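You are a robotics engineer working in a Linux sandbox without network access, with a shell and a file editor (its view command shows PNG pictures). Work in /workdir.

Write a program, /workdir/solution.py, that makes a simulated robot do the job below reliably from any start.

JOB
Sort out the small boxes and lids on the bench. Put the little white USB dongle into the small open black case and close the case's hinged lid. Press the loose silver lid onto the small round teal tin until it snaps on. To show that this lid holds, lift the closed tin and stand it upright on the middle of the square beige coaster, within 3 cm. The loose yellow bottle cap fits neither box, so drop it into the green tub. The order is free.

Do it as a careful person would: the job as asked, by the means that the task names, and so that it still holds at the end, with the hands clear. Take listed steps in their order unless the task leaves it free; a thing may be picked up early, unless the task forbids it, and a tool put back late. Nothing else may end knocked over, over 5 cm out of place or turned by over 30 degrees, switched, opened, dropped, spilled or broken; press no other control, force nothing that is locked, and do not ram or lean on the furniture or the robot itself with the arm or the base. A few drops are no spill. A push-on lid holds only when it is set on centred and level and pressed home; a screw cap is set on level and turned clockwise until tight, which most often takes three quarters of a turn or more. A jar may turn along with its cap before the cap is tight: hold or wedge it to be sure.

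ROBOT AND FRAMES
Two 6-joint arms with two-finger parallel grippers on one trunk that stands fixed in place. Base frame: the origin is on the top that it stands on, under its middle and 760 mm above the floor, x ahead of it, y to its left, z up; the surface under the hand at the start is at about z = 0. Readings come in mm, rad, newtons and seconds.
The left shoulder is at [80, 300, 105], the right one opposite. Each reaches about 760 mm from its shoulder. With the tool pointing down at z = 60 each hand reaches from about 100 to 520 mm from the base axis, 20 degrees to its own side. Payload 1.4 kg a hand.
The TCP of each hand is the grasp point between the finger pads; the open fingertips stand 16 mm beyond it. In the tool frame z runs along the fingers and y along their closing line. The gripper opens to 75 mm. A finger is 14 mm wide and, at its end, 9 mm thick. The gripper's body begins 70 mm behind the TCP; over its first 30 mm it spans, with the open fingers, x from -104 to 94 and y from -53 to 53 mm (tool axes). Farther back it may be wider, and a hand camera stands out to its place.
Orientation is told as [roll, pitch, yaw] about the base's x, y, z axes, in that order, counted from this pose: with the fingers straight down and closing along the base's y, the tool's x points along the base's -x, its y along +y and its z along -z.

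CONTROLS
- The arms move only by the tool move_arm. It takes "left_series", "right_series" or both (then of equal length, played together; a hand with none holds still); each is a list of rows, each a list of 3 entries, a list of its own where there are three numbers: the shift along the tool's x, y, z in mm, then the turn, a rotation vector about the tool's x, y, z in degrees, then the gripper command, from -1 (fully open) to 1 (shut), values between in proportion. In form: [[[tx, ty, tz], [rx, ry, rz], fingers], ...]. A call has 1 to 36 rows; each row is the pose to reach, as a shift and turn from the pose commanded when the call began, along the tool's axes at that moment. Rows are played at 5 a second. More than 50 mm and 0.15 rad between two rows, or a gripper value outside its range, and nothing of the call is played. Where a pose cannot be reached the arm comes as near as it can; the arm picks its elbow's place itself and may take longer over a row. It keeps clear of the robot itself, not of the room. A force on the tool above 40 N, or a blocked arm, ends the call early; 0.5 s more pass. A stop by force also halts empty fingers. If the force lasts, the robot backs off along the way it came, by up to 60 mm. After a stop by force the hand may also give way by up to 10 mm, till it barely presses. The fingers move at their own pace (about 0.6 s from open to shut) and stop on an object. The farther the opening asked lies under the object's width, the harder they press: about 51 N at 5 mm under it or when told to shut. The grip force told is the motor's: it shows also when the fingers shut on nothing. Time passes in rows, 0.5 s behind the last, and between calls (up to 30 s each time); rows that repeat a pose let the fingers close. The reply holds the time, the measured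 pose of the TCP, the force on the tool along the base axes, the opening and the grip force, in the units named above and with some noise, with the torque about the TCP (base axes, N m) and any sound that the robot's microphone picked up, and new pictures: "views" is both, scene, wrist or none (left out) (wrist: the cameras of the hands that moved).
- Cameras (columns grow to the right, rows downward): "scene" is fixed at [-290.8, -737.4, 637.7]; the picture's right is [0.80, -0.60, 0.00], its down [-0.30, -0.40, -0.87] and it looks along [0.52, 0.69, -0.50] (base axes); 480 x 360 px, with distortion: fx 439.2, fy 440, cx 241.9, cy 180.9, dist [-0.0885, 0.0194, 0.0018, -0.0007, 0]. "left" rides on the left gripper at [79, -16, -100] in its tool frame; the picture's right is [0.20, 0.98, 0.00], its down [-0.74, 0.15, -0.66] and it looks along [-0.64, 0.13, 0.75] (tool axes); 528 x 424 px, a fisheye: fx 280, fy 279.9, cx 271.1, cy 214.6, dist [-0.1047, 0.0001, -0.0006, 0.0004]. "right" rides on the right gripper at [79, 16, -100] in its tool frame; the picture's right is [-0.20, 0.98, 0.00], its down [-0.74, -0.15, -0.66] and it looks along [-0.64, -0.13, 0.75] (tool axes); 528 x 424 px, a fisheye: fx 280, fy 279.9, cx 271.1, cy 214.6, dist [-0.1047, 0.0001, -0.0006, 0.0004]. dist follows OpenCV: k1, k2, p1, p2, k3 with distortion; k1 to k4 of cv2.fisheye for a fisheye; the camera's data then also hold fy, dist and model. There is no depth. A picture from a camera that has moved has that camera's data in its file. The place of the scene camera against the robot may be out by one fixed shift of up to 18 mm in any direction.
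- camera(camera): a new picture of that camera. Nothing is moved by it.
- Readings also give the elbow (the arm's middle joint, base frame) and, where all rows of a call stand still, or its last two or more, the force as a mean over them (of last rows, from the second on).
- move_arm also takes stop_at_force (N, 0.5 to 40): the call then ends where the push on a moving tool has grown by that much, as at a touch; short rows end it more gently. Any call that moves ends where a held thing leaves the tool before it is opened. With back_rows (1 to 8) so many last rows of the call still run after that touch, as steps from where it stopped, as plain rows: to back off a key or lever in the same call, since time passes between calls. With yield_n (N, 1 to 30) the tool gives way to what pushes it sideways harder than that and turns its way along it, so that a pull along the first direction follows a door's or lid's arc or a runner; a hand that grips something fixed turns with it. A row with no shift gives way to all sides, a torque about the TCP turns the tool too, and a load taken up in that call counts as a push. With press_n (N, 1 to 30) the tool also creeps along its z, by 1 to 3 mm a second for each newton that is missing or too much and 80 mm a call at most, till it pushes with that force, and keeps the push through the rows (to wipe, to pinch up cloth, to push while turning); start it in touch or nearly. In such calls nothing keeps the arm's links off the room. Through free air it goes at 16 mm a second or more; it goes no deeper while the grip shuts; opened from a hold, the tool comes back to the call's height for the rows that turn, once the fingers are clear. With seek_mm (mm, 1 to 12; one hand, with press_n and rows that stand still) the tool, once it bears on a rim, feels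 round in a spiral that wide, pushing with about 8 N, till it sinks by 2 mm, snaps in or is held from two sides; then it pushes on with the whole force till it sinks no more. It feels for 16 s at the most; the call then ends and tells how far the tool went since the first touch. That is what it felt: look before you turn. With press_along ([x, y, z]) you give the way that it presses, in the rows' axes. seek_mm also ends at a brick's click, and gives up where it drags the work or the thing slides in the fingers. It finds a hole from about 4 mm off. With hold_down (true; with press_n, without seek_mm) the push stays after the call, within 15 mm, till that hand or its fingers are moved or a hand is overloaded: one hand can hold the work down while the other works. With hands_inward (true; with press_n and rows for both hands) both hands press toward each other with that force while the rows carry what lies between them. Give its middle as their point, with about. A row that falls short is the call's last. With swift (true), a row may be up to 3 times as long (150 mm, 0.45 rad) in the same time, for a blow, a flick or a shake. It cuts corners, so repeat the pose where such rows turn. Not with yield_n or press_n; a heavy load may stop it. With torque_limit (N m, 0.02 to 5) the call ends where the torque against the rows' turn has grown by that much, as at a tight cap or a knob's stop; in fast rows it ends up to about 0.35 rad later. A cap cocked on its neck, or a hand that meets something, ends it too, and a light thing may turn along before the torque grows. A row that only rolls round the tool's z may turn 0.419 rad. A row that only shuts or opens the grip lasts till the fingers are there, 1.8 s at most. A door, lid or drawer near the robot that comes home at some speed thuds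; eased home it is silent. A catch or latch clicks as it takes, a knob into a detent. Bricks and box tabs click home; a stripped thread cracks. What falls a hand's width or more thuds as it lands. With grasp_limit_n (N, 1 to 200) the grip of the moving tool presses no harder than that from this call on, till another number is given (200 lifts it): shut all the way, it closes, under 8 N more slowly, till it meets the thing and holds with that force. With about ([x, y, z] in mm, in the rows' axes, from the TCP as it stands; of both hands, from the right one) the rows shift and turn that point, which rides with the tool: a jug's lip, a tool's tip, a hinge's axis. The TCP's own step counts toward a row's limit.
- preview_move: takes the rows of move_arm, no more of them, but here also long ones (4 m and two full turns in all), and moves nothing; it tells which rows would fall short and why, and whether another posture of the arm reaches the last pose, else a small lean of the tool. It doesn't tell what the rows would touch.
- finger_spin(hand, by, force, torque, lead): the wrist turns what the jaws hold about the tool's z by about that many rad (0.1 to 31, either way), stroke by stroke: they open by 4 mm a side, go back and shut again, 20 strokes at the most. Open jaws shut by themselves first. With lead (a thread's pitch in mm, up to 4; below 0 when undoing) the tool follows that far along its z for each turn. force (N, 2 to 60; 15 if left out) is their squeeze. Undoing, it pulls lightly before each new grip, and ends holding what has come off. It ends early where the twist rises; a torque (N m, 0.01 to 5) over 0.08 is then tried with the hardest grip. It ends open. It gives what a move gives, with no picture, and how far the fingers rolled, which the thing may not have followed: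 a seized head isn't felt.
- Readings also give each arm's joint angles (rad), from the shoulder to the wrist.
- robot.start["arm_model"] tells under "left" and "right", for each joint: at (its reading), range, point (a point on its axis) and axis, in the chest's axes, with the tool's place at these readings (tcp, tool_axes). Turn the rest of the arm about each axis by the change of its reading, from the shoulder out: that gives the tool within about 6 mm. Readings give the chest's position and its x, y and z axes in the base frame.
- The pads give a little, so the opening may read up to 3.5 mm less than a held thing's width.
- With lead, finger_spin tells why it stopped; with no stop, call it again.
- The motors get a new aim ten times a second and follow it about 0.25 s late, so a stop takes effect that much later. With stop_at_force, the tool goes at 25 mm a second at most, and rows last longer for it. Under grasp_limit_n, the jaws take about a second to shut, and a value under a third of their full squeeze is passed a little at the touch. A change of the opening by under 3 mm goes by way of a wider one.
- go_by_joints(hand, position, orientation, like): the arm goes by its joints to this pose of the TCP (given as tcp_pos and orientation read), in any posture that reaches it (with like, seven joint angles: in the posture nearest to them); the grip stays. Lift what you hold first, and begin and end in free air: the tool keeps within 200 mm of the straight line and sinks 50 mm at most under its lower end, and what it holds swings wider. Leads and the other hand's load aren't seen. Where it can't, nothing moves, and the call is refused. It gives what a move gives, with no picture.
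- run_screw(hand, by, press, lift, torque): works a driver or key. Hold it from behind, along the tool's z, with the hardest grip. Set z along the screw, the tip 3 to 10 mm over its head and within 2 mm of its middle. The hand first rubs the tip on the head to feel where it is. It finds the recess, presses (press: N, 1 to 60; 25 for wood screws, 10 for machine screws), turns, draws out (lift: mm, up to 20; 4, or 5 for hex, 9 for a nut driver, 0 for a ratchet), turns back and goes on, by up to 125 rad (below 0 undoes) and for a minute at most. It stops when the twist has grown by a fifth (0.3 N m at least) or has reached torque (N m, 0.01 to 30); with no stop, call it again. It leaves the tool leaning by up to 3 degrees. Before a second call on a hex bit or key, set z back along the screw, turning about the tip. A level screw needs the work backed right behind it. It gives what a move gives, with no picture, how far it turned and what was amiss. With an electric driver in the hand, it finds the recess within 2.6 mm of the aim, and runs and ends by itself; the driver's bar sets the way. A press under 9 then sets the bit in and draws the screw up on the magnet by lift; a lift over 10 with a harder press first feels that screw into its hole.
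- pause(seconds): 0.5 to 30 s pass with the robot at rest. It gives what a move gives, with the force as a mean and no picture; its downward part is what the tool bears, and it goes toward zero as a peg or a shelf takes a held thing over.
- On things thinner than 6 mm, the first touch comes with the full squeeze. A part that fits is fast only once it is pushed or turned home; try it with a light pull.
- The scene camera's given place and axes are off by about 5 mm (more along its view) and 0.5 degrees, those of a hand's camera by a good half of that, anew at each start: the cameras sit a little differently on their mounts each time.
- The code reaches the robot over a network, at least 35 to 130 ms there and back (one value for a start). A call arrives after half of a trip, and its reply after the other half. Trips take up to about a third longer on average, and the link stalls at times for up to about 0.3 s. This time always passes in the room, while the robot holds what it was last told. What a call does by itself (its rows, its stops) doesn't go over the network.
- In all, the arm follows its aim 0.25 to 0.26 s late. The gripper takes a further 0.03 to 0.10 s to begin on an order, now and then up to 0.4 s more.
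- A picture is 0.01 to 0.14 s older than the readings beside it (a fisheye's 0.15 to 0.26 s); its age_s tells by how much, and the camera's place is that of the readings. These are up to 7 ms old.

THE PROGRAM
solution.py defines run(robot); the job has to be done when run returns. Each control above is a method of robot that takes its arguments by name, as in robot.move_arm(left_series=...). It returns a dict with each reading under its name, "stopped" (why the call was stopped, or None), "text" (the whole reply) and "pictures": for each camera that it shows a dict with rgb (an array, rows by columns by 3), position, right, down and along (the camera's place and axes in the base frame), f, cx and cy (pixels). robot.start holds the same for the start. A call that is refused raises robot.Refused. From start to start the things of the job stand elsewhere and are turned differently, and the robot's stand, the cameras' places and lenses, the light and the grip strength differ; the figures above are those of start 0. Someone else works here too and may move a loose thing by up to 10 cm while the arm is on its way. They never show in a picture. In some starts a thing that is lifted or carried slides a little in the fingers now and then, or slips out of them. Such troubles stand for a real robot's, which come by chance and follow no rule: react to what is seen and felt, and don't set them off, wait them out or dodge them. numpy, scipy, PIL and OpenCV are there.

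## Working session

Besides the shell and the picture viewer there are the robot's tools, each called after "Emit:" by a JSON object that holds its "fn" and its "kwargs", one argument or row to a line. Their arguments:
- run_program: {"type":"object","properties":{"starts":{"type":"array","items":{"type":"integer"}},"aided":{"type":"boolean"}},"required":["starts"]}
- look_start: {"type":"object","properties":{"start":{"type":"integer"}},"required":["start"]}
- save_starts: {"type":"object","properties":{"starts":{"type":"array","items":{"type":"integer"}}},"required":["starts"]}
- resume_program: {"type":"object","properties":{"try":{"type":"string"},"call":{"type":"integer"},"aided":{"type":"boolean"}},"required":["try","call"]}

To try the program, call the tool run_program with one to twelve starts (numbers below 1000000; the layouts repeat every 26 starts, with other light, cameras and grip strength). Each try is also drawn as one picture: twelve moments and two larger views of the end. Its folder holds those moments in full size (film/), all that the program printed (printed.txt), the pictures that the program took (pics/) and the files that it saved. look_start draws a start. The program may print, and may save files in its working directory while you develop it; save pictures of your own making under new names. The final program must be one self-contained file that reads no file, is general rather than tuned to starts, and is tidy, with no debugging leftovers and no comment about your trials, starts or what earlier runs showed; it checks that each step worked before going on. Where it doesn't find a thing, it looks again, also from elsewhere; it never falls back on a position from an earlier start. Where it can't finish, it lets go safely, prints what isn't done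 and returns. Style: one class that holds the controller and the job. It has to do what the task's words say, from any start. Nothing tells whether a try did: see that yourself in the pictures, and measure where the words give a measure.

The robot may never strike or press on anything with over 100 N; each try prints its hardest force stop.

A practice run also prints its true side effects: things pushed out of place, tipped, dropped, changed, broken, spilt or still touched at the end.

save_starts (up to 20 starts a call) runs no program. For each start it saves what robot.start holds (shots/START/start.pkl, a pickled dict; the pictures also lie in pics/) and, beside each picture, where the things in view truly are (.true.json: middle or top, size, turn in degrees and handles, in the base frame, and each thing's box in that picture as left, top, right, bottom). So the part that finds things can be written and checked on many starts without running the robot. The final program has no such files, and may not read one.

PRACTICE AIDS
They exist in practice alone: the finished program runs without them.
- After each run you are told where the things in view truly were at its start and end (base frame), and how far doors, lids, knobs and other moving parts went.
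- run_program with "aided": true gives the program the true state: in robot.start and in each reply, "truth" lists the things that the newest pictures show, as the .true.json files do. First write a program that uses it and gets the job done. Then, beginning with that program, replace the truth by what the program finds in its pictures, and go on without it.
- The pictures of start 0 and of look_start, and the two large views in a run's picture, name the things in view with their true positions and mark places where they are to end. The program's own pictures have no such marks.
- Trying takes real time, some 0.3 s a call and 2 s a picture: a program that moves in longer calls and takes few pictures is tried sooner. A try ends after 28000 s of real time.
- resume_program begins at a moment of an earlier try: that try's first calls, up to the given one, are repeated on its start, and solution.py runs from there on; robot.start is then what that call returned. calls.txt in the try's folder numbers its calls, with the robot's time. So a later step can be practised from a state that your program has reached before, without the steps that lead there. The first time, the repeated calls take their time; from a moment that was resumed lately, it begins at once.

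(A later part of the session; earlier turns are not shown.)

Emit:
{"fn": "run_program", "kwargs": {
  "starts": [56,57,58,59,60,61,62,63]
}}

```text
start 56: the program ran to its end; ended at 352 s after 134 calls; force stops 0; side effects: none; picture: runs/016_start56/film.png
truly, at the start (base frame, mm): usb dongle middle [186.0, 25.0, 4.0], turned -149.0 degrees; charging case middle [317.0, 216.0, 15.0], turned 179.0 degrees; charging case lid middle [317.0, 177.0, 58.0], turned to 100.0 degrees (shut 0.0, open 100.0); string cleaner tin middle [212.0, -178.0, 39.0], turned 117.0 degrees; stone coaster middle [287.0, 1.0, 6.0], turned -154.0 degrees; lid middle [250.0, -310.0, 7.0], turned 0.0 degrees; dead cell tub middle [276.0, -491.0, 35.0], turned -122.0 degrees; tin lid middle [350.0, -230.0, 6.0], turned 0.0 degrees; headphones middle [270.0, 430.0, 37.0], turned 80.0 degrees; pen pot middle [380.0, 590.0, 49.0], turned 0.0 degrees; marker pen middle [50.0, 530.0, 9.0], turned 70.0 degrees
truly, at the end (base frame, mm): charging case middle [320.0, 216.0, 15.0], turned 179.0 degrees; charging case lid middle [320.0, 216.0, 36.0], turned to -0.0 degrees (shut 0.0, open 100.0); string cleaner tin middle [287.0, -3.0, 50.0], turned 57.0 degrees; stone coaster middle [287.0, 1.0, 6.0], turned -154.0 degrees; lid middle [280.0, -492.0, 11.0], turned -30.0 degrees; dead cell tub middle [276.0, -491.0, 35.0], turned -122.0 degrees; headphones middle [270.0, 430.0, 37.0], turned 80.0 degrees; pen pot middle [380.0, 590.0, 49.0], turned 0.0 degrees; marker pen middle [50.0, 530.0, 9.0], turned 70.0 degrees; tin lid middle [287.0, -3.0, 87.0], turned -105.0 degrees; tumbler middle [150.0, 750.0, 46.0], turned 0.0 degrees
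truly, parts that move: charging case lid turns from 0 (shut) to 100 (open) degrees: 100 at the start, -0 to 100 on the way, -0 at the end

start 57: the program ran to its end; ended at 368 s after 134 calls; force stops 0; side effects: none; picture: runs/016_start57/film.png
truly, at the start (base frame, mm): usb dongle middle [131.0, 91.0, 4.0], turned 122.0 degrees; charging case middle [355.0, 189.0, 15.0], turned 56.0 degrees; charging case lid middle [322.0, 211.0, 58.0], turned to 100.0 degrees (shut 0.0, open 100.0); string cleaner tin middle [256.0, 72.0, 39.0], turned 75.0 degrees; stone coaster middle [382.0, 14.0, 6.0], turned 34.0 degrees; lid middle [250.0, -210.0, 7.0], turned 0.0 degrees; dead cell tub middle [383.0, -246.0, 35.0], turned 178.0 degrees; tin lid middle [350.0, -130.0, 6.0], turned 0.0 degrees; headphones middle [270.0, 530.0, 37.0], turned 80.0 degrees; pen pot middle [380.0, 690.0, 49.0], turned 0.0 degrees
truly, at the end (base frame, mm): charging case middle [357.0, 191.0, 15.0], turned 56.0 degrees; charging case lid middle [357.0, 191.0, 36.0], turned to -0.0 degrees (shut 0.0, open 100.0); string cleaner tin middle [381.0, 16.0, 50.0], turned -24.0 degrees; stone coaster middle [382.0, 14.0, 6.0], turned 34.0 degrees; lid middle [387.0, -244.0, 11.0], turned -16.0 degrees; dead cell tub middle [389.0, -242.0, 35.0], turned 175.0 degrees; tin lid middle [381.0, 16.0, 87.0], turned 45.0 degrees; marker pen middle [50.0, 630.0, 9.0], turned 70.0 degrees
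truly, parts that move: charging case lid turns from 0 (shut) to 100 (open) degrees: 100 at the start, -0 to 100 on the way, -0 at the end

start 58: the program ran to its end; ended at 603 s after 217 calls; force stops 0; side effects: none; picture: runs/016_start58/film.png
truly, at the start (base frame, mm): charging case middle [237.0, 219.0, 15.0], turned -102.0 degrees; charging case lid middle [276.0, 211.0, 58.0], turned to 100.0 degrees (shut 0.0, open 100.0); string cleaner tin middle [143.0, -90.0, 39.0], turned -3.0 degrees; stone coaster middle [344.0, 72.0, 6.0], turned -10.0 degrees; lid middle [250.0, -210.0, 7.0], turned 0.0 degrees; dead cell tub middle [355.0, -261.0, 35.0], turned -61.0 degrees; tin lid middle [350.0, -130.0, 6.0], turned 0.0 degrees; headphones middle [270.0, 530.0, 37.0], turned 80.0 degrees; pen pot middle [380.0, 690.0, 49.0], turned 0.0 degrees
truly, at the end (base frame, mm): charging case middle [237.0, 219.0, 15.0], turned -102.0 degrees; charging case lid middle [237.0, 219.0, 36.0], turned to -0.0 degrees (shut 0.0, open 100.0); string cleaner tin middle [346.0, 70.0, 50.0], turned 36.0 degrees; stone coaster middle [344.0, 72.0, 6.0], turned -10.0 degrees; lid middle [354.0, -260.0, 11.0], turned 176.0 degrees; dead cell tub middle [355.0, -261.0, 35.0], turned -61.0 degrees; headphones middle [270.0, 530.0, 37.0], turned 80.0 degrees; tin lid middle [346.0, 70.0, 87.0], turned 161.0 degrees; pen pot middle [380.0, 690.0, 49.0], turned 0.0 degrees; marker pen middle [50.0, 630.0, 9.0], turned 70.0 degrees
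truly, parts that move: charging case lid turns from 0 (shut) to 100 (open) degrees: 100 at the start, -0 to 100 on the way, -0 at the end
Setback: the lid does not go onto the tin

start 59: the program did not end by itself; ended at 1534 s after 502 calls; force stops 0; side effects: none; picture: runs/016_start59/film.png
truly, at the start (base frame, mm): usb dongle middle [217.0, 69.0, 4.0], turned 158.0 degrees; charging case middle [394.0, 141.0, 15.0], turned 179.0 degrees; charging case lid middle [393.0, 102.0, 58.0], turned to 100.0 degrees (shut 0.0, open 100.0); string cleaner tin middle [185.0, -106.0, 39.0], turned -132.0 degrees; stone coaster middle [383.0, -82.0, 6.0], turned 136.0 degrees; lid middle [250.0, -310.0, 7.0], turned 0.0 degrees; dead cell tub middle [238.0, -428.0, 35.0], turned 133.0 degrees; tin lid middle [350.0, -230.0, 6.0], turned 0.0 degrees; headphones middle [270.0, 430.0, 37.0], turned 80.0 degrees; pen pot middle [380.0, 590.0, 49.0], turned 0.0 degrees; marker pen middle [50.0, 530.0, 9.0], turned 70.0 degrees
truly, at the end (base frame, mm): usb dongle middle [255.0, 2.0, 4.0], turned 122.0 degrees; charging case middle [394.0, 141.0, 15.0], turned 179.0 degrees; charging case lid middle [393.0, 102.0, 58.0], turned to 100.0 degrees (shut 0.0, open 100.0); string cleaner tin middle [383.0, -83.0, 50.0], turned -53.0 degrees; stone coaster middle [383.0, -82.0, 6.0], turned 136.0 degrees; lid middle [239.0, -428.0, 11.0], turned -90.0 degrees; dead cell tub middle [238.0, -428.0, 35.0], turned 133.0 degrees; tin lid middle [383.0, -83.0, 87.0], turned 57.0 degrees; headphones middle [270.0, 430.0, 37.0], turned 80.0 degrees
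truly, parts that move: charging case lid turns from 0 (shut) to 100 (open) degrees: 100 at the start, 100 to 100 on the way, 100 at the end
Setback: the open case does not stay put
Setback: the open case does not stay put
Setback: the open case does not stay put
Setback: the dongle slipped out of the fingers
Setback: the open case does not stay put
Setback: the open case does not stay put
Setback: the open case does not stay put

start 60: the program ran to its end; ended at 2054 s after 695 calls; force stops 0; side effects: none; picture: runs/016_start60/film.png
truly, at the start (base frame, mm): usb dongle middle [172.0, 227.0, 4.0], turned 21.0 degrees; charging case middle [386.0, 268.0, 15.0], turned -139.0 degrees; charging case lid middle [412.0, 238.0, 58.0], turned to 100.0 degrees (shut 0.0, open 100.0); string cleaner tin middle [142.0, 13.0, 39.0], turned -127.0 degrees; stone coaster middle [281.0, 147.0, 6.0], turned 79.0 degrees; lid middle [250.0, -110.0, 7.0], turned 0.0 degrees; dead cell tub middle [321.0, -301.0, 35.0], turned 151.0 degrees; tin lid middle [350.0, -30.0, 6.0], turned 0.0 degrees; headphones middle [270.0, 630.0, 37.0], turned 80.0 degrees
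truly, at the end (base frame, mm): charging case middle [386.0, 268.0, 15.0], turned -139.0 degrees; charging case lid middle [386.0, 268.0, 36.0], turned to -0.0 degrees (shut 0.0, open 100.0); string cleaner tin middle [142.0, 11.0, 39.0], turned -131.0 degrees; stone coaster middle [281.0, 147.0, 6.0], turned 79.0 degrees; lid middle [328.0, -301.0, 11.0], turned 15.0 degrees; dead cell tub middle [321.0, -301.0, 35.0], turned 151.0 degrees; headphones middle [270.0, 630.0, 37.0], turned 80.0 degrees; tin lid middle [258.0, 8.0, 6.0], turned -18.0 degrees; marker pen middle [50.0, 730.0, 9.0], turned 70.0 degrees; pen pot middle [380.0, 790.0, 49.0], turned 0.0 degrees
truly, parts that move: charging case lid turns from 0 (shut) to 100 (open) degrees: 100 at the start, -0 to 100 on the way, -0 at the end
Setback: the open tin was not found
Setback: the lid does not go onto the tin
Setback: the lid does not go onto the tin
Setback: the lid does not go onto the tin
Setback: the lid does not go onto the tin
Setback: the lid does not go onto the tin
Setback: the lid does not go onto the tin
Setback: the lid does not go onto the tin
Setback: the lid does not go onto the tin
Not done: the tin does not stand closed on the coaster.

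start 61: the program ran to its end; ended at 2191 s after 753 calls; force stops 0; side effects: none; picture: runs/016_start61/film.png
truly, at the start (base frame, mm): usb dongle middle [235.0, 54.0, 4.0], turned -112.0 degrees; charging case middle [367.0, 300.0, 15.0], turned -157.0 degrees; charging case lid middle [382.0, 264.0, 58.0], turned to 100.0 degrees (shut 0.0, open 100.0); string cleaner tin middle [233.0, -123.0, 39.0], turned -151.0 degrees; stone coaster middle [389.0, -6.0, 6.0], turned -90.0 degrees; lid middle [250.0, -210.0, 7.0], turned 0.0 degrees; dead cell tub middle [318.0, -324.0, 35.0], turned 26.0 degrees; tin lid middle [350.0, -130.0, 6.0], turned 0.0 degrees; headphones middle [270.0, 530.0, 37.0], turned 80.0 degrees; pen pot middle [380.0, 690.0, 49.0], turned 0.0 degrees
truly, at the end (base frame, mm): charging case middle [370.0, 303.0, 15.0], turned -157.0 degrees; charging case lid middle [370.0, 303.0, 36.0], turned to -0.0 degrees (shut 0.0, open 100.0); string cleaner tin middle [259.0, -96.0, 39.0], turned -138.0 degrees; stone coaster middle [389.0, -6.0, 6.0], turned -90.0 degrees; lid middle [318.0, -324.0, 11.0], turned 15.0 degrees; dead cell tub middle [318.0, -324.0, 35.0], turned 26.0 degrees; headphones middle [270.0, 530.0, 37.0], turned 80.0 degrees; pen pot middle [380.0, 690.0, 49.0], turned 0.0 degrees; marker pen middle [50.0, 630.0, 9.0], turned 70.0 degrees; tin lid middle [260.0, 4.0, 6.0], turned -110.0 degrees
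truly, parts that move: charging case lid turns from 0 (shut) to 100 (open) degrees: 100 at the start, -0 to 100 on the way, -0 at the end
Setback: the lid does not go onto the tin
Setback: the lid does not go onto the tin
Setback: the lid does not go onto the tin
Setback: the lid does not go onto the tin
Setback: the lid does not go onto the tin
Setback: the lid does not go onto the tin
Setback: the lid does not go onto the tin
Setback: the lid does not go onto the tin
Setback: the lid does not go onto the tin
Not done: the tin does not stand closed on the coaster.

start 62: the program ran to its end; ended at 374 s after 135 calls; force stops 0; side effects: none; picture: runs/016_start62/film.png
truly, at the start (base frame, mm): usb dongle middle [222.0, 64.0, 4.0], turned -42.0 degrees; charging case middle [310.0, 182.0, 15.0], turned 106.0 degrees; charging case lid middle [272.0, 171.0, 58.0], turned to 100.0 degrees (shut 0.0, open 100.0); string cleaner tin middle [189.0, -125.0, 39.0], turned 150.0 degrees; stone coaster middle [327.0, -63.0, 6.0], turned -100.0 degrees; lid middle [250.0, -310.0, 7.0], turned 0.0 degrees; dead cell tub middle [390.0, -499.0, 35.0], turned -94.0 degrees; tin lid middle [350.0, -230.0, 6.0], turned 0.0 degrees; headphones middle [270.0, 430.0, 37.0], turned 80.0 degrees; pen pot middle [380.0, 590.0, 49.0], turned 0.0 degrees; marker pen middle [50.0, 530.0, 9.0], turned 70.0 degrees
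truly, at the end (base frame, mm): charging case middle [310.0, 182.0, 15.0], turned 106.0 degrees; charging case lid middle [310.0, 182.0, 36.0], turned to -0.0 degrees (shut 0.0, open 100.0); string cleaner tin middle [329.0, -70.0, 50.0], turned 47.0 degrees; stone coaster middle [327.0, -63.0, 6.0], turned -100.0 degrees; lid middle [399.0, -487.0, 11.0], turned -15.0 degrees; dead cell tub middle [390.0, -499.0, 35.0], turned -94.0 degrees; headphones middle [270.0, 430.0, 37.0], turned 80.0 degrees; pen pot middle [380.0, 590.0, 49.0], turned 0.0 degrees; marker pen middle [50.0, 530.0, 9.0], turned 70.0 degrees; tumbler middle [150.0, 750.0, 46.0], turned 0.0 degrees
truly, parts that move: charging case lid turns from 0 (shut) to 100 (open) degrees: 100 at the start, -0 to 100 on the way, -0 at the end

start 63: the program did not end by itself; ended at 1029 s after 333 calls; force stops 0; side effects: string tin tipped; picture: runs/016_start63/film.png
truly, at the start (base frame, mm): usb dongle middle [118.0, -33.0, 4.0], turned 17.0 degrees; charging case middle [359.0, 103.0, 15.0], turned -170.0 degrees; charging case lid middle [366.0, 64.0, 58.0], turned to 100.0 degrees (shut 0.0, open 100.0); string cleaner tin middle [169.0, -204.0, 39.0], turned 23.0 degrees; stone coaster middle [336.0, -88.0, 6.0], turned -71.0 degrees; lid middle [250.0, -310.0, 7.0], turned 0.0 degrees; dead cell tub middle [365.0, -486.0, 35.0], turned -84.0 degrees; tin lid middle [350.0, -230.0, 6.0], turned 0.0 degrees; headphones middle [270.0, 430.0, 37.0], turned 80.0 degrees; pen pot middle [380.0, 590.0, 49.0], turned 0.0 degrees; marker pen middle [50.0, 530.0, 9.0], turned 70.0 degrees
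truly, at the end (base frame, mm): charging case middle [359.0, 103.0, 15.0], turned -170.0 degrees; charging case lid middle [359.0, 103.0, 36.0], turned to -0.0 degrees (shut 0.0, open 100.0); string cleaner tin middle [222.0, -202.0, 23.0], turned 95.0 degrees; stone coaster middle [336.0, -88.0, 6.0], turned -71.0 degrees; lid middle [370.0, -493.0, 11.0], turned 16.0 degrees; dead cell tub middle [365.0, -486.0, 35.0], turned -84.0 degrees; headphones middle [270.0, 430.0, 37.0], turned 80.0 degrees; pen pot middle [380.0, 590.0, 49.0], turned 0.0 degrees; marker pen middle [50.0, 530.0, 9.0], turned 70.0 degrees; tin lid middle [273.0, 15.0, 6.0], turned -30.0 degrees; tumbler middle [150.0, 750.0, 46.0], turned 0.0 degrees
truly, parts that move: charging case lid turns from 0 (shut) to 100 (open) degrees: 100 at the start, -0 to 100 on the way, -0 at the end
Setback: the open tin is not where it was
Setback: the open tin was not found
Setback: the open tin was not found
Setback: the open tin was not found
Setback: the open tin was not found
Setback: the open tin was not found
Setback: the open tin was not found
```

```bash
cd /workdir && python brief.py 016
```

```text
016_start56 [coaste.96 tub.94 openca.71 shutca.53 openti.90 closed.62 lid.97 cap.92 dongle.78] WEAK17 tub:r.77 F cap:r.93 tub:r.73 tub:r.78 T case:l.80 F dongle:l.89 case:l.61 F11@76:set_fingers<put_away case:l.77 T case:l.80 thud@86:touch_down T46.7 lid:r.97 (.84 1.9,16.1,0.6) tin:r.96 (.75 2.3,15.6,-0.0) S0.99 T72.2 snap@111:press_till_snap/11N tin:r.97 (.78 2.8,75.,0.4) S0.99 (.69 3.9,75.5,-0.6) coaster:r-1.75 T12.3 tin:r.83
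016_start57 [coaste.95 tub.87 openca.65 shutca.42 openti.84 closed.54 lid.98 cap.90 dongle.85] tub:r.77 F cap:r-12.93 WEAK18 tub:r-12.71 tub:r.76 T case:l.72 F dongle:l.88 case:l.64 case:l.70 T case:l.87 thud@85:touch_down T46.9 lid:r-12.98 (.68 5.9,18.8,-13.1) tin:r.94 (.76 6.,18.1,-12.7) S0.99 T71.7 snap@109:press_till_snap/11N tin:l.92 (.61 1.1,76.,0.6) S0.98 (.59 0.5,75.8,1.0) coaster:l1.72 T10.8 tin:l.84
016_start58 [coaste.98 tub.94 openca.70 shutca.50 openti.84 closed.67 lid.96 cap.95 dongle.85] tub:r.79 F cap:r.95 tub:r.75 tub:r.79 T case:l.80 F dongle:l-12.85 case:l-12.70 case:l.80 T case:l.78 thud@88:touch_down T46.3 lid:r.97 (.78 3.1,15.3,0.6) tin:r.93 (.75 3.1,15.3,0.6) S0.94 F9@110:move<seat_lid T78.6 (.77 3.1,15.3,0.6) tin:r.94 (.78 3.1,15.3,0.6) S0.95 T80.1 (.76 4.7,16.8,-2.7) tin:r.94 (.79 4.7,16.6,-2.7) S0.98 T78.9 
   !! Setback: the lid does not go onto the tin
   T4.1 [coaste.98 tub.94 openca.38 shutca.73 openti.87 closed.71 lid.96 cap.87 dongle.48] lid:r.98 (.73 0.2,18.6,20.6) tin:r.94 (.66 2.1,16.,1.7) S0.63 T72.5 snap@191:press_till_snap/10N tin:l.97 (.62 0.7,74.,1.6) S0.65 (.68 2.8,73.3,0.4) coaster:l.72 T12.7 tin:l.78
016_start59 [coaste.95 tub.95 openca.80 shutca.46 openti.87 closed.70 lid.96 cap.97 dongle.84] tub:r.75 F cap:r.96 tub:r.70 tub:r.75 T case:l.86 F dongle:l-36.89 WEAK16 WEAK9 WEAK20 
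   !! Setback: the open case does not stay put
   T0.3 [coaste.95 tub.97 openca.74 shutca.50 openti.89 closed.73 lid.98 cap.88 dongle.81] lid:r.97 (.72 2.7,15.4,0.4) tin:r.95 (.74 2.7,15.4,0.4) S0.83 T72.5 snap@139:press_till_snap/15N tin:r.97 (.72 2.8,73.3,0.0) S0.86 (.60 -0.2,74.5,1.6) coaster:r2.74 T11.2 tin:r.77 case:l.86 F dongle:l-36.82 WEAK0 WEAK8 WEAK20 
   !! Setback: the open case does not stay put
   T-0.5 [coaste.85 tub.96 openca.81 shutca.60 openti.50 closed.82 lid.33 cap.87 dongle.83] case:l.87 F dongle:l-36.89 WEAK14 WEAK22 WEAK30 
   !! Setback: the open case does not stay put
   T-0.4 [coaste.82 tub.94 openca.79 shutca.49 openti.53 closed.78 lid.45 cap.91 dongle.80] case:l.84 F dongle:l-36.90 
   !! Setback: the dongle slipped out of the fingers
   [coaste.84 tub.97 openca.75 shutca.48 openti.41 closed.91 lid.40 cap.88 dongle.82] case:l.87 F dongle:l-36.90 WEAK7 WEAK17 WEAK20 
   !! Setback: the open case does not stay put
   T-0.9 [coaste.86 tub.95 openca.80 shutca.58 openti.49 closed.80 lid.33 cap.87 dongle.81] case:l.86 F dongle:l-36.88 WEAK15 WEAK30 WEAK26 
   !! Setback: the open case does not stay put
   T0.1 [coaste.82 tub.95 openca.79 shutca.52 openti.50 closed.78 lid.44 cap.91 dongle.79] case:l.85 F dongle:l-36.87 WEAK0 WEAK36 WEAK16 WEAK25 
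   !! Setback: the open case does not stay put
   T-0.2 [coaste.84 tub.97 openca.74 shutca.49 openti.40 closed.91 lid.40 cap.88 dongle.81]
016_start60 [coaste.98 tub.93 openca.70 shutca.49 openti.53 closed.57 lid.91 cap.97 dongle.87] tub:r.83 F cap:r.95 tub:r.59 tub:r.80 T case:l-12.82 F dongle:l.89 case:l.54 case:l-12.76 T case:l-12.77 thud@82:touch_down T47.4 
   !! Setback: the open tin was not found
   [coaste.96 tub.95 openca.47 shutca.72 openti.83 closed.72 lid.96 cap.89 dongle.46] lid:r.97 (.72 3.8,14.8,-0.1) tin:r.93 (.73 2.8,16.3,1.4) S0.95 T79.5 (.71 2.7,16.2,2.0) tin:r-12.92 (.71 2.7,16.2,2.0) S0.96 T79.8 (.72 2.7,16.2,2.0) tin:r-12.92 (.72 2.7,16.2,2.0) S0.87 T79.1 
   !! Setback: the lid does not go onto the tin
   T3.5 [coaste.98 tub.92 openca.43 shutca.70 openti.85 closed.63 lid.96 cap.89 dongle.37] lid:r.97 (.72 3.3,14.9,0.0) tin:r.93 (.72 2.7,16.1,0.6) S0.94 T79.0 (.72 2.2,16.4,1.7) tin:r-12.93 (.71 2.3,16.4,1.1) S0.91 T78.0 (.72 2.2,16.4,1.7) tin:r-12.93 (.72 2.2,16.4,1.7) S0.95 T78.3 
   !! Setback: the lid does not go onto the tin
   T3.3 [coaste.98 tub.93 openca.45 shutca.72 openti.62 closed.45 lid.93 cap.90 dongle.47] lid:r.97 (.72 4.5,15.,1.0) tin:r.94 (.71 4.4,15.5,0.4) S0.93 T79.7 (.71 3.6,16.3,1.6) tin:r-12.93 (.72 4.,16.,1.0) S0.92 T78.7 (.72 4.,16.,1.0) tin:r-12.93 (.73 4.,16.,1.0) S0.94 T78.7 
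   !! Setback: the lid does not go onto the tin
   T2.8 [coaste.96 tub.94 openca.46 shutca.70 openti.83 closed.72 lid.94 cap.90 dongle.46] lid:r.97 (.71 3.4,14.7,0.6) tin:r.93 (.71 2.6,16.2,1.0) S0.92 F9@364:move<seat_lid T79.4 (.72 2.5,16.2,1.6) tin:r-12.93 (.71 2.6,16.2,1.0) S0.92 T78.9 (.72 2.5,16.2,1.6) tin:r-12.93 (.71 2.5,16.2,1.6) S0.94 T78.6 
   !! Setback: the lid does not go onto the tin
   T3.6 [coaste.98 tub.92 openca.45 shutca.69 openti.86 closed.63 lid.96 cap.89 dongle.48] lid:r.97 (.71 4.3,14.8,0.0) tin:r.93 (.71 3.4,16.3,1.0) S0.91 T78.4 (.72 3.3,16.3,1.6) tin:r-12.94 (.71 3.4,16.3,1.0) S0.92 T78.6 (.72 3.3,16.3,1.6) tin:r-12.94 (.70 3.4,16.3,1.0) S0.91 T78.4 
   !! Setback: the lid does not go onto the tin
   T3.5 [coaste.98 tub.93 openca.47 shutca.73 openti.63 closed.48 lid.92 cap.90 dongle.47] lid:r.97 (.71 4.,13.7,0.0) tin:r.93 (.70 2.8,15.5,1.0) S0.91 T78.9 (.73 2.7,15.5,1.6) tin:r-12.94 (.71 2.7,15.5,1.6) S0.93 T78.4 (.70 3.6,14.2,1.0) tin:r.93 (.70 2.8,15.5,1.0) S0.91 T78.7 
   !! Setback: the lid does not go onto the tin
   T2.8 [coaste.96 tub.94 openca.47 shutca.70 openti.83 closed.72 lid.94 cap.89 dongle.45] lid:r.97 (.71 3.2,15.8,1.0) tin:r.93 (.70 2.7,16.8,1.0) S0.93 T79.3 (.72 3.9,14.8,-0.1) tin:r.94 (.71 2.6,16.8,1.4) S0.89 T79.2 (.71 3.2,15.8,0.9) tin:r.93 (.72 3.,16.6,0.9) S0.93 T79.3 
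   !! Setback: the lid does not go onto the tin
   T4.0 [coaste.98 tub.91 openca.46 shutca.69 openti.86 closed.64 lid.96 cap.89 dongle.41] lid:r.97 (.71 4.3,14.1,0.0) tin:r.94 (.70 3.,15.9,1.6) S0.97 T78.4 (.71 3.7,14.9,0.4) tin:r.94 (.71 3.,15.9,1.4) S0.94 T78.2 (.72 3.,15.9,1.4) tin:r-12.94 (.71 3.,15.9,1.4) S0.97 T78.7 
   !! Setback: the lid does not go onto the tin
   T2.7 
   !! Not done: the tin does not stand closed on the coaster.
  
016_start61 [coaste.98 tub.94 openca.76 shutca.46 openti.88 closed.59 lid.97 cap.93 dongle.75] tub:r.82 F cap:r.94 tub:r.72 tub:r.76 T case:l.85 F dongle:l.90 case:l.51 case:l.81 T case:l.70 thud@87:touch_down T47.7 WEAK38 lid:r.98 (.76 3.3,15.8,-0.6) tin:r.96 (.75 3.3,15.8,-0.6) S0.96 F9@105:move<seat_lid F14@106:move<seat_lid T78.3 (.77 2.5,16.,3.7) tin:r.94 (.75 2.5,16.,3.7) S0.92 T79.5 (.77 2.5,16.,3.7) tin:r.95 (.76 2.5,16.,3.7) S0.95 T79.3 
   !! Setback: the lid does not go onto the tin
   T2.1 [coaste.98 tub.94 openca.39 shutca.72 openti.88 closed.50 lid.97 cap.85 dongle.37] lid:r.98 (.76 1.5,15.6,0.4) tin:r.94 (.75 1.6,15.6,-0.1) S0.97 F10@182:move<seat_lid T81.6 (.76 2.3,17.8,0.4) tin:r.93 (.74 2.3,17.8,0.4) S0.98 T79.8 (.80 2.3,17.6,0.4) tin:r.94 (.74 1.7,18.6,0.9) S0.95 T78.8 
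   !! Setback: the lid does not go onto the tin
   T3.0 [coaste.97 tub.94 openca.39 shutca.76 openti.83 closed.57 lid.97 cap.91 dongle.38] lid:r.98 (.77 3.4,19.2,0.0) tin:r.94 (.76 3.4,19.4,0.0) S0.96 T78.5 (.80 3.6,18.9,0.0) tin:r.95 (.75 3.7,18.9,-0.6) S0.93 T79.0 (.77 3.6,18.9,-0.0) tin:r.94 (.76 3.7,18.9,-0.6) S0.94 T79.3 
   !! Setback: the lid does not go onto the tin
   T1.2 [coaste.98 tub.93 openca.40 shutca.72 openti.88 closed.60 lid.97 cap.88 dongle.49] lid:r.98 (.77 2.4,16.7,0.0) tin:r.94 (.74 2.4,16.7,0.0) S0.93 T78.5 (.80 2.6,16.2,0.0) tin:r.94 (.75 2.4,16.7,0.0) S0.94 T79.0 (.77 2.4,16.7,0.0) tin:r.96 (.74 2.4,16.7,0.0) S0.96 T78.7 
   !! Setback: the lid does not go onto the tin
   T1.4 [coaste.98 tub.94 openca.46 shutca.76 openti.88 closed.48 lid.97 cap.85 dongle.36] lid:r.98 (.77 1.6,16.9,0.0) tin:r.94 (.74 1.6,16.9,0.0) S0.99 T78.8 (.76 1.6,16.9,0.0) tin:r.95 (.75 1.6,16.9,0.0) S0.96 T79.3 (.76 1.6,16.9,0.0) tin:r.94 (.76 1.6,16.9,0.0) S0.97 T78.9 
   !! Setback: the lid does not go onto the tin
   T7.5 [coaste.97 tub.94 openca.41 shutca.74 openti.82 closed.59 lid.97 cap.91 dongle.42] lid:r.99 (.77 3.,16.6,0.0) tin:r.93 (.75 3.,16.8,0.0) S0.92 F11@489:move<seat_lid T78.0 (.79 2.8,16.6,1.0) tin:r.94 (.77 2.9,16.6,0.4) S0.98 T78.4 (.79 2.9,16.6,0.4) tin:r.93 (.77 2.9,16.6,0.4) S0.88 F9@509:move<seat_lid T78.6 
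   !! Setback: the lid does not go onto the tin
   T9.3 [coaste.98 tub.94 openca.41 shutca.70 openti.87 closed.62 lid.97 cap.87 dongle.50] lid:r.98 (.76 2.,16.4,0.4) tin:r.95 (.78 2.,16.4,0.4) S0.94 F9@567:move<seat_lid T78.2 (.75 2.,16.4,0.4) tin:r.94 (.77 2.3,16.1,-0.1) S0.96 F9@577:move<seat_lid T78.9 (.75 2.3,15.9,-0.1) tin:r.95 (.76 2.3,16.1,-0.1) S0.90 F9@587:move<seat_lid T79.0 
   !! Setback: the lid does not go onto the tin
   T1.3 [coaste.97 tub.94 openca.44 shutca.73 openti.89 closed.41 lid.97 cap.86 dongle.35] lid:r.98 (.76 2.5,16.6,0.0) tin:r.95 (.79 2.8,16.3,-0.6) S0.99 F9@643:move<seat_lid F12@644:move<seat_lid T77.9 (.78 2.5,16.1,1.6) tin:r.94 (.79 2.5,16.3,1.6) S0.95 T79.2 (.79 2.8,15.8,1.0) tin:r.95 (.79 2.8,15.8,1.0) S0.90 T79.6 
   !! Setback: the lid does not go onto the tin
   T1.0 [coaste.97 tub.94 openca.45 shutca.76 openti.81 closed.60 lid.92 cap.91 dongle.36] lid:r.98 (.77 2.7,15.6,-0.1) tin:r.94 (.78 3.1,15.6,-0.6) S0.95 T79.5 (.79 3.1,15.4,-0.6) (.77 3.1,15.4,-0.6) tin:r.95 (.77 3.1,15.6,-0.6) S0.90 T79.4 (.71 2.3,16.1,0.6) (.77 3.1,15.4,-0.6) tin:r.94 (.77 3.1,15.6,-0.6) S0.90 T79.1 
   !! Setback: the lid does not go onto the tin
   T1.3 
   !! Not done: the tin does not stand closed on the coaster.
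  
016_start62 [coaste.98 tub.84 openca.75 shutca.49 openti.85 closed.78 lid.97 cap.96 dongle.78] tub:r.76 F cap:r-12.96 WEAK15 tub:r-12.67 F15@54:move<put_away F16@55:set_fingers<put_away tub:r.78 T case:l.82 F dongle:l.93 case:l.56 case:l.84 T case:l.69 thud@89:touch_down T46.5 lid:r.98 (.65 1.6,16.6,0.6) tin:r.96 (.65 1.4,16.6,1.6) S0.87 T71.1 snap@112:press_till_snap/13N tin:r.98 (.72 2.9,75.2,-0.6) S0.99 (.61 7.4,77.2,-4.3) coaster:r-4.74 T10.1 tin:r.80
016_start63 [coaste.98 tub.83 openca.71 shutca.60 openti.82 closed.68 lid.98 cap.93 dongle.81] tub:r.76 F cap:r.92 tub:r.71 F19@52:move<put_away F19@53:set_fingers<put_away tub:r.81 T case:l-12.79 F dongle:l.92 case:l.60 case:l-12.78 T case:l-12.71 thud@93:touch_down T47.8 lid:r.98 (.74 3.7,16.6,0.0) tin:r.90 (.83 3.7,16.1,0.0) S1.00 F11@110:move<seat_lid F16@111:move<seat_lid T78.5 (.72 2.6,16.8,5.9) 
   !! Setback: the open tin is not where it was
   T1.8 [coaste.98 tub.88 openca.44 shutca.65 openti.36 closed.53 lid.97 cap.75 dongle.38] 
   !! Setback: the open tin was not found
   [coaste.98 tub.90 openca.46 shutca.77 openti.36 closed.44 lid.97 cap.72 dongle.43] 
   !! Setback: the open tin was not found
   [coaste.98 tub.85 openca.44 shutca.71 openti.46 closed.37 lid.97 cap.82 dongle.45] 
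   !! Setback: the open tin was not found
   [coaste.98 tub.88 openca.43 shutca.66 openti.43 closed.52 lid.97 cap.78 dongle.40] 
   !! Setback: the open tin was not found
   [coaste.98 tub.88 openca.43 shutca.78 openti.36 closed.41 lid.96 cap.73 dongle.45] 
   !! Setback: the open tin was not found
   [coaste.98 tub.84 openca.46 shutca.71 openti.45 closed.35 lid.97 cap.84 dongle.47] 
   !! Setback: the open tin was not found
   [coaste.98 tub.86 openca.41 shutca.67 openti.40 closed.49 lid.97]
```

```bash
cd /workdir && ls && wc -l src/*.py && cat build.sh && cat src/a_head.py src/a_shapes.py
```

```text
ba0.py
brief.py
build.sh
cam.py
crop.py
devtail.py
e1.py
e2.py
e3.py
e4.py
explib.py
fing.py
fing2.py
fit0.py
fit1.py
job.py
kin.py
mont.py
mounts.pkl
off.py
pics
runs
shots
solution.py
src
src_v1
start0
sv.py
t1.py
t10.py
t11.py
t12.py
t2.py
t3.py
t4.py
t5.py
t6.py
t7.py
t8.py
t9.py
tab.py
v
x1.py
x2.py
x3.py
   95 src/a_head.py
   96 src/a_shapes.py
   90 src/b_kin.py
  199 src/c_map.py
  169 src/d_find.py
  130 src/e_plan.py
  145 src/f_move.py
  193 src/g_job.py
 1117 total
#!/bin/bash
cd /workdir; cat src/*.py > job.py
if [ "$1" = final ]; then cp job.py solution.py; else cat job.py devtail.py $2 > solution.py; fi
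python -m pyflakes job.py 2>/dev/null; python -c "import ast;ast.parse(open('solution.py').read())"
"""Sort the small boxes and lids on the bench.

The joint readings are off by degrees, so the program first calibrates both arms against the
grain of the bench, as their wrist cameras see it. All poses are then in that calibrated frame
(mm and rad, bench at z = 0). Each step looks at its things afresh and checks its own outcome.
"""
from itertools import product
from types import SimpleNamespace as Record

import cv2
import numpy as np
from scipy import sparse
from scipy.optimize import least_squares
from scipy.spatial.transform import Rotation

HANDS = ("right", "left")
MIRROR = {"right": 1, "left": -1}
JOINTS = [0, 1, 3, 4, 5, 6]                 # the entries of a joint reading that move
DOWN = np.diag([-1.0, 1.0, -1.0])           # tool axes at zero roll, pitch and yaw
UP = np.array([0.0, 0.0, 1.0])
OPEN = 75.0                                 # widest gap of the fingers
TIP = 16.0                                  # how far the fingertips stand beyond the TCP

# Spread of an arm's flaws: joint offsets, joint give per N m, lean and shift of the base,
# shift of the tool. PLAY is what the joints differ by from one stop to the next.
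FLAWS = np.array([0.05] * 6 + [0.007] * 6 + [0.02] * 2 + [4.0] * 3 + [0.7] * 3)
PLAY = 0.002
SOFTNESS = np.array([2.0, 2.1, 2.6, 30, 30, 30]) / 1000     # rad per N m by which a joint trails its aim

# Finger edges that the right camera sees: side, then two ends as x, y from the pad, z.
FINGER_EDGES = np.array([
    [1, 9, 2.1, 8.9, 9, 5.8, -12.3], [1, 9, 7.4, -18.1, 9.5, 23.1, -57.1],
    [1, -10.2, 0, 9.8, -35.6, 0, -36.8], [-1, 9, 1.2, 8.8, 9, 5, -13.4],
    [-1, 9, 6.7, -18.7, 10, 19.1, -51.8], [-1, -9, 0, 9.8, -41.5, 0, -34],
    [1, 8.5, 0.1, 10.8, 8.5, 1.2, 11], [-1, 8.5, -0.3, 11, 8.5, 0.7, 11.2]])
# Sections through a finger: z, least x, greatest x, thickness.
FINGER = np.array([[TIP, -6, 9, 7], [4, -13, 9, 8], [-6, -21, 10, 11], [-15, -30, 10, 14], [-25, -45, 10, 16],
                   [-35, -54, 10, 19], [-50, -58, 12, 28], [-70, -60, 12, 30]])

BENCH = (-60.0, 465.0, -660.0, 660.0)       # x and y range that is mapped
GRAIN = 1.5                                 # mm per pixel of a map


def turn(vector):
    """Rotation matrices for rotation vectors of any batch shape."""
    vector = np.asarray(vector, float)
    return Rotation.from_rotvec(vector.reshape(-1, 3)).as_matrix().reshape(vector.shape + (3,))


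def turn_between(start, end):
    """Rotation vectors, in base axes, that take the axes start to the axes end."""
    change = end @ np.swapaxes(start, -1, -2)
    return Rotation.from_matrix(change.reshape(-1, 3, 3)).as_rotvec().reshape(change.shape[:-1])


def bearing(yaw, tilt):
    """Tool axes that are tilted about the closing line and then turned about the vertical."""
    return turn(np.multiply.outer(yaw, UP)) @ turn(np.multiply.outer(tilt, (0, 1, 0))) @ DOWN


def rotate(axes, vector):
    return (axes @ np.asarray(vector, float)[..., None])[..., 0]


def squared_up(axes):
    u, _, vt = np.linalg.svd(np.asarray(axes, float))
    return u @ vt


def norm(vector):
    return np.linalg.norm(vector, axis=-1)


def blur(image, sigma):
    return cv2.GaussianBlur(image, (0, 0), sigma)


def sample(image, pixels):
    pixels = pixels.astype(np.float32)
    return cv2.remap(image, pixels[..., 0], pixels[..., 1], cv2.INTER_LINEAR)


def peak_offset(before, at, after):
    """Where the parabola through three neighbouring values has its top."""
    return 0.5 * (before - after) / np.minimum(before + after - 2 * at, -1e-9)


def project(lens, local):
    """Fisheye pixels of points given in the camera's axes."""
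    radius = np.hypot(local[..., 0], local[..., 1]) + 1e-9
    angle = np.minimum(np.arctan2(radius, local[..., 2]), 1.5)
    scale = angle * np.polyval([*lens["dist"][::-1], 1.0], angle * angle) / radius
    return local[..., :2] * scale[..., None] * (lens["f"], lens["fy"]) + (lens["cx"], lens["cy"])


def outline(length, width, corner, centre=(0, 0), count=48):
    """Points evenly spread round a rounded rectangle, as x, y and the angle of the normal."""
    angle = np.linspace(0, 2 * np.pi, 361) + 1e-6
    normal = np.c_[np.cos(angle), np.sin(angle)]
    path = corner * normal + np.sign(normal) * (length / 2 - corner, width / 2 - corner) + centre
    run = np.r_[0, np.cumsum(norm(np.diff(path, axis=0)))]
    spots = (np.arange(count) + 0.5) / count * run[-1]
    return np.stack([np.interp(spots, run, values) for values in (path[:, 0], path[:, 1], angle)], 1)


def disc(diameter, count=48):
    return outline(diameter, diameter, diameter / 2, count=count)


def bar(length, y, count=10):
    """Points along an edge that runs along x, in the form of an outline."""
    return np.c_[np.linspace(-length / 2, length / 2, count), np.full(count, y), np.full(count, np.pi / 2)]


def at_height(points, height):
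    return np.c_[points[:, :2], np.full(len(points), height)]


def outside(points, place, yaw, size):
    """How far points lie beside an upright block with rounded corners; below zero within it."""
    length, width, corner, _ = size
    beyond = np.abs(((points - place) @ turn(UP * yaw))[..., :2]) - (length / 2 - corner, width / 2 - corner)
    return norm(np.maximum(beyond, 0)) + np.minimum(beyond.max(-1), 0) - corner


def colour_match(tones, colour):
    """From 0 to 1, how well tones fit ranges of redness, blueness and brightness."""
    tint = tones @ np.array([[1, 0, 1 / 3], [-1, -1, 1 / 3], [0, 1, 1 / 3]], np.float32)
    low, high = np.transpose(colour)
    return np.clip(1 - np.maximum(low - tint, tint - high).max(-1) / 0.12, 0, 1)


def shape(size, edges, patch, colour, least, period=0, grip=None):
    """What a thing looks like and how it is held.

    size: length, width, corner radius and height. edges: outlines by their height. patch: a height
    and points that show its colour. colour: ranges of redness, blueness and brightness, as logarithms
    against the bench. least: the score that counts as found. period: the turn, in degrees, after
    which it looks the same (0 if round). grip: the height at which it is pinched across its width.
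    """
    return Record(size=size, edges=edges, patch=patch, colour=colour, least=least, period=period, grip=grip)


ANY = [(-9, 9)] * 3
WHITE = [(-0.25, 0.25), (-0.3, 0.3), (0.6, 9)]
SILVER = [(-0.25, 0.25), (-0.3, 0.3), (0.25, 9)]
BLACK = [(-0.4, 0.4), (-0.5, 0.5), (-9, 0.2)]
YELLOW = [(-0.2, 0.5), (-9, -0.6), (0.2, 9)]
BEIGE = [(-0.1, 0.35), (-0.8, -0.15), (0.4, 9)]
GREEN = [(-2, -0.2), (-2, -0.12), (-2, 2)]
TEAL = [(-9, -0.3), (-0.25, 0.4), (-2, 2)]
SHAPES = {
    "coaster": shape((102, 102, 4, 11), {11: outline(102, 102, 4)}, (11, outline(84, 84, 4, count=16)), BEIGE, 0.5, 90),
    "tub": shape((110, 110, 10, 70), {70: outline(108, 108, 10)}, (70, outline(80, 80, 20, count=16)), GREEN, 0.45, 90),
    "open case": shape((66, 58, 7, 30), {30: outline(64, 56, 6), 86.5: np.r_[bar(50, 39.5), bar(50, 47.5)]},
                       (30, outline(50, 42, 6, count=12)), BLACK, 0.42, 360),
    "shut case": shape((66, 58, 7, 40), {39.5: outline(65, 57, 7)}, (39.5, outline(50, 42, 6, count=12)), BLACK, 0.42, 180),
    "open tin": shape((46, 46, 23, 78), {78: disc(45)}, (78, disc(30, 4)), ANY, 0.55),
    "closed tin": shape((48, 48, 24, 82), {80.5: disc(48)}, (80.5, disc(30, 8)), SILVER, 0.6, grip=66),
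    "lid": shape((48, 48, 24, 12), {10.5: disc(48)}, (10.5, disc(30, 8)), SILVER, 0.6, grip=7.5),
    "cap": shape((32, 32, 16, 13), {12.5: disc(32)}, (12.5, disc(20, 8)), YELLOW, 0.4, grip=7.5),
    "dongle": shape((34, 14, 1, 8), {7: np.r_[outline(17, 14, 1, (-3, 0), 24), outline(12, 12, 0.5, (11.5, 0), 16)]},
                    (7, outline(11, 8, 1, (-3, 0), 8)), WHITE, 0.55, 360, grip=6.5),
}
RIVALS = [("open case", "shut case"), ("open tin", "closed tin")]     # states of one thing
WALL = 3.0                                  # of the tub and the case
HINGE = np.array([0.0, 29.0, 30.0])         # in the frame of the case
OPEN_LID = [(36, (66, 15, 2, 58)), (41, (66, 15, 2, 88))]             # its y and size, in two blocks
LID_SEAT = 70.0                             # height of the lid's lower edge on the closed tin
TALLEST = 93.0
# What never moves, as x, y and size: the camera pole, the arms' feet, the rail, its sockets, the wall.
FIXTURES = [(0, 0, (100, 100, 50, 60)), (5, 0, (60, 60, 30, 160)), (-20, 0, (60, 60, 30, 400)),
            (60, 300, (90, 90, 45, 220)), (60, -300, (90, 90, 45, 220)),
            (520, 0, (110, 2000, 0, 25)), (500, -150, (100, 550, 0, 137)), (600, 0, (100, 2000, 0, 900))]

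# Postures as radius, heading, height, yaw, pitch and roll.
FACING_WALL = (300, 0, 250, 0, -50, 0)
SURVEY = np.array([(230, -25, 150, 0, 0, 0), (200, 15, 150, 0, 0, 0), (200, 55, 150, 0, 0, 0), (310, 55, 150, 60, 0, 0),
                   (330, 30, 145, -70, 0, 0), (330, 10, 150, 75, 0, -20), (320, -10, 150, -20, 0, 0)])
PARK = (220, -20, 160, 0, 0, 0)
CRUISE = np.arange(40.0, 220.0, 12.0)       # heights at which a hand may cross the bench
YAWS = np.radians(np.arange(0, 360, 15))
TILTS = np.radians([0, 12, -12, -24, -36])  # about the closing line, so that the pads stay upright
PINCH = np.array([2.0, 0.0, TIP - 6])       # the point between the ends of the pads
LEEWAY = 20.0                               # by how much the fingers open wider than a thing
# Ways to pinch the dongle: degrees off square, width, shift along it, and loss of merit.
DONGLE_GRIPS = [(0, 14, 0, 0.0), (15, 14, 0, 0.9), (-15, 14, 0, 0.9), (90, 29, 3, 1.3)]
HOOK = np.radians(-15)                      # the slant at which the lid is hooked over the rim
ROUNDS = 9
```

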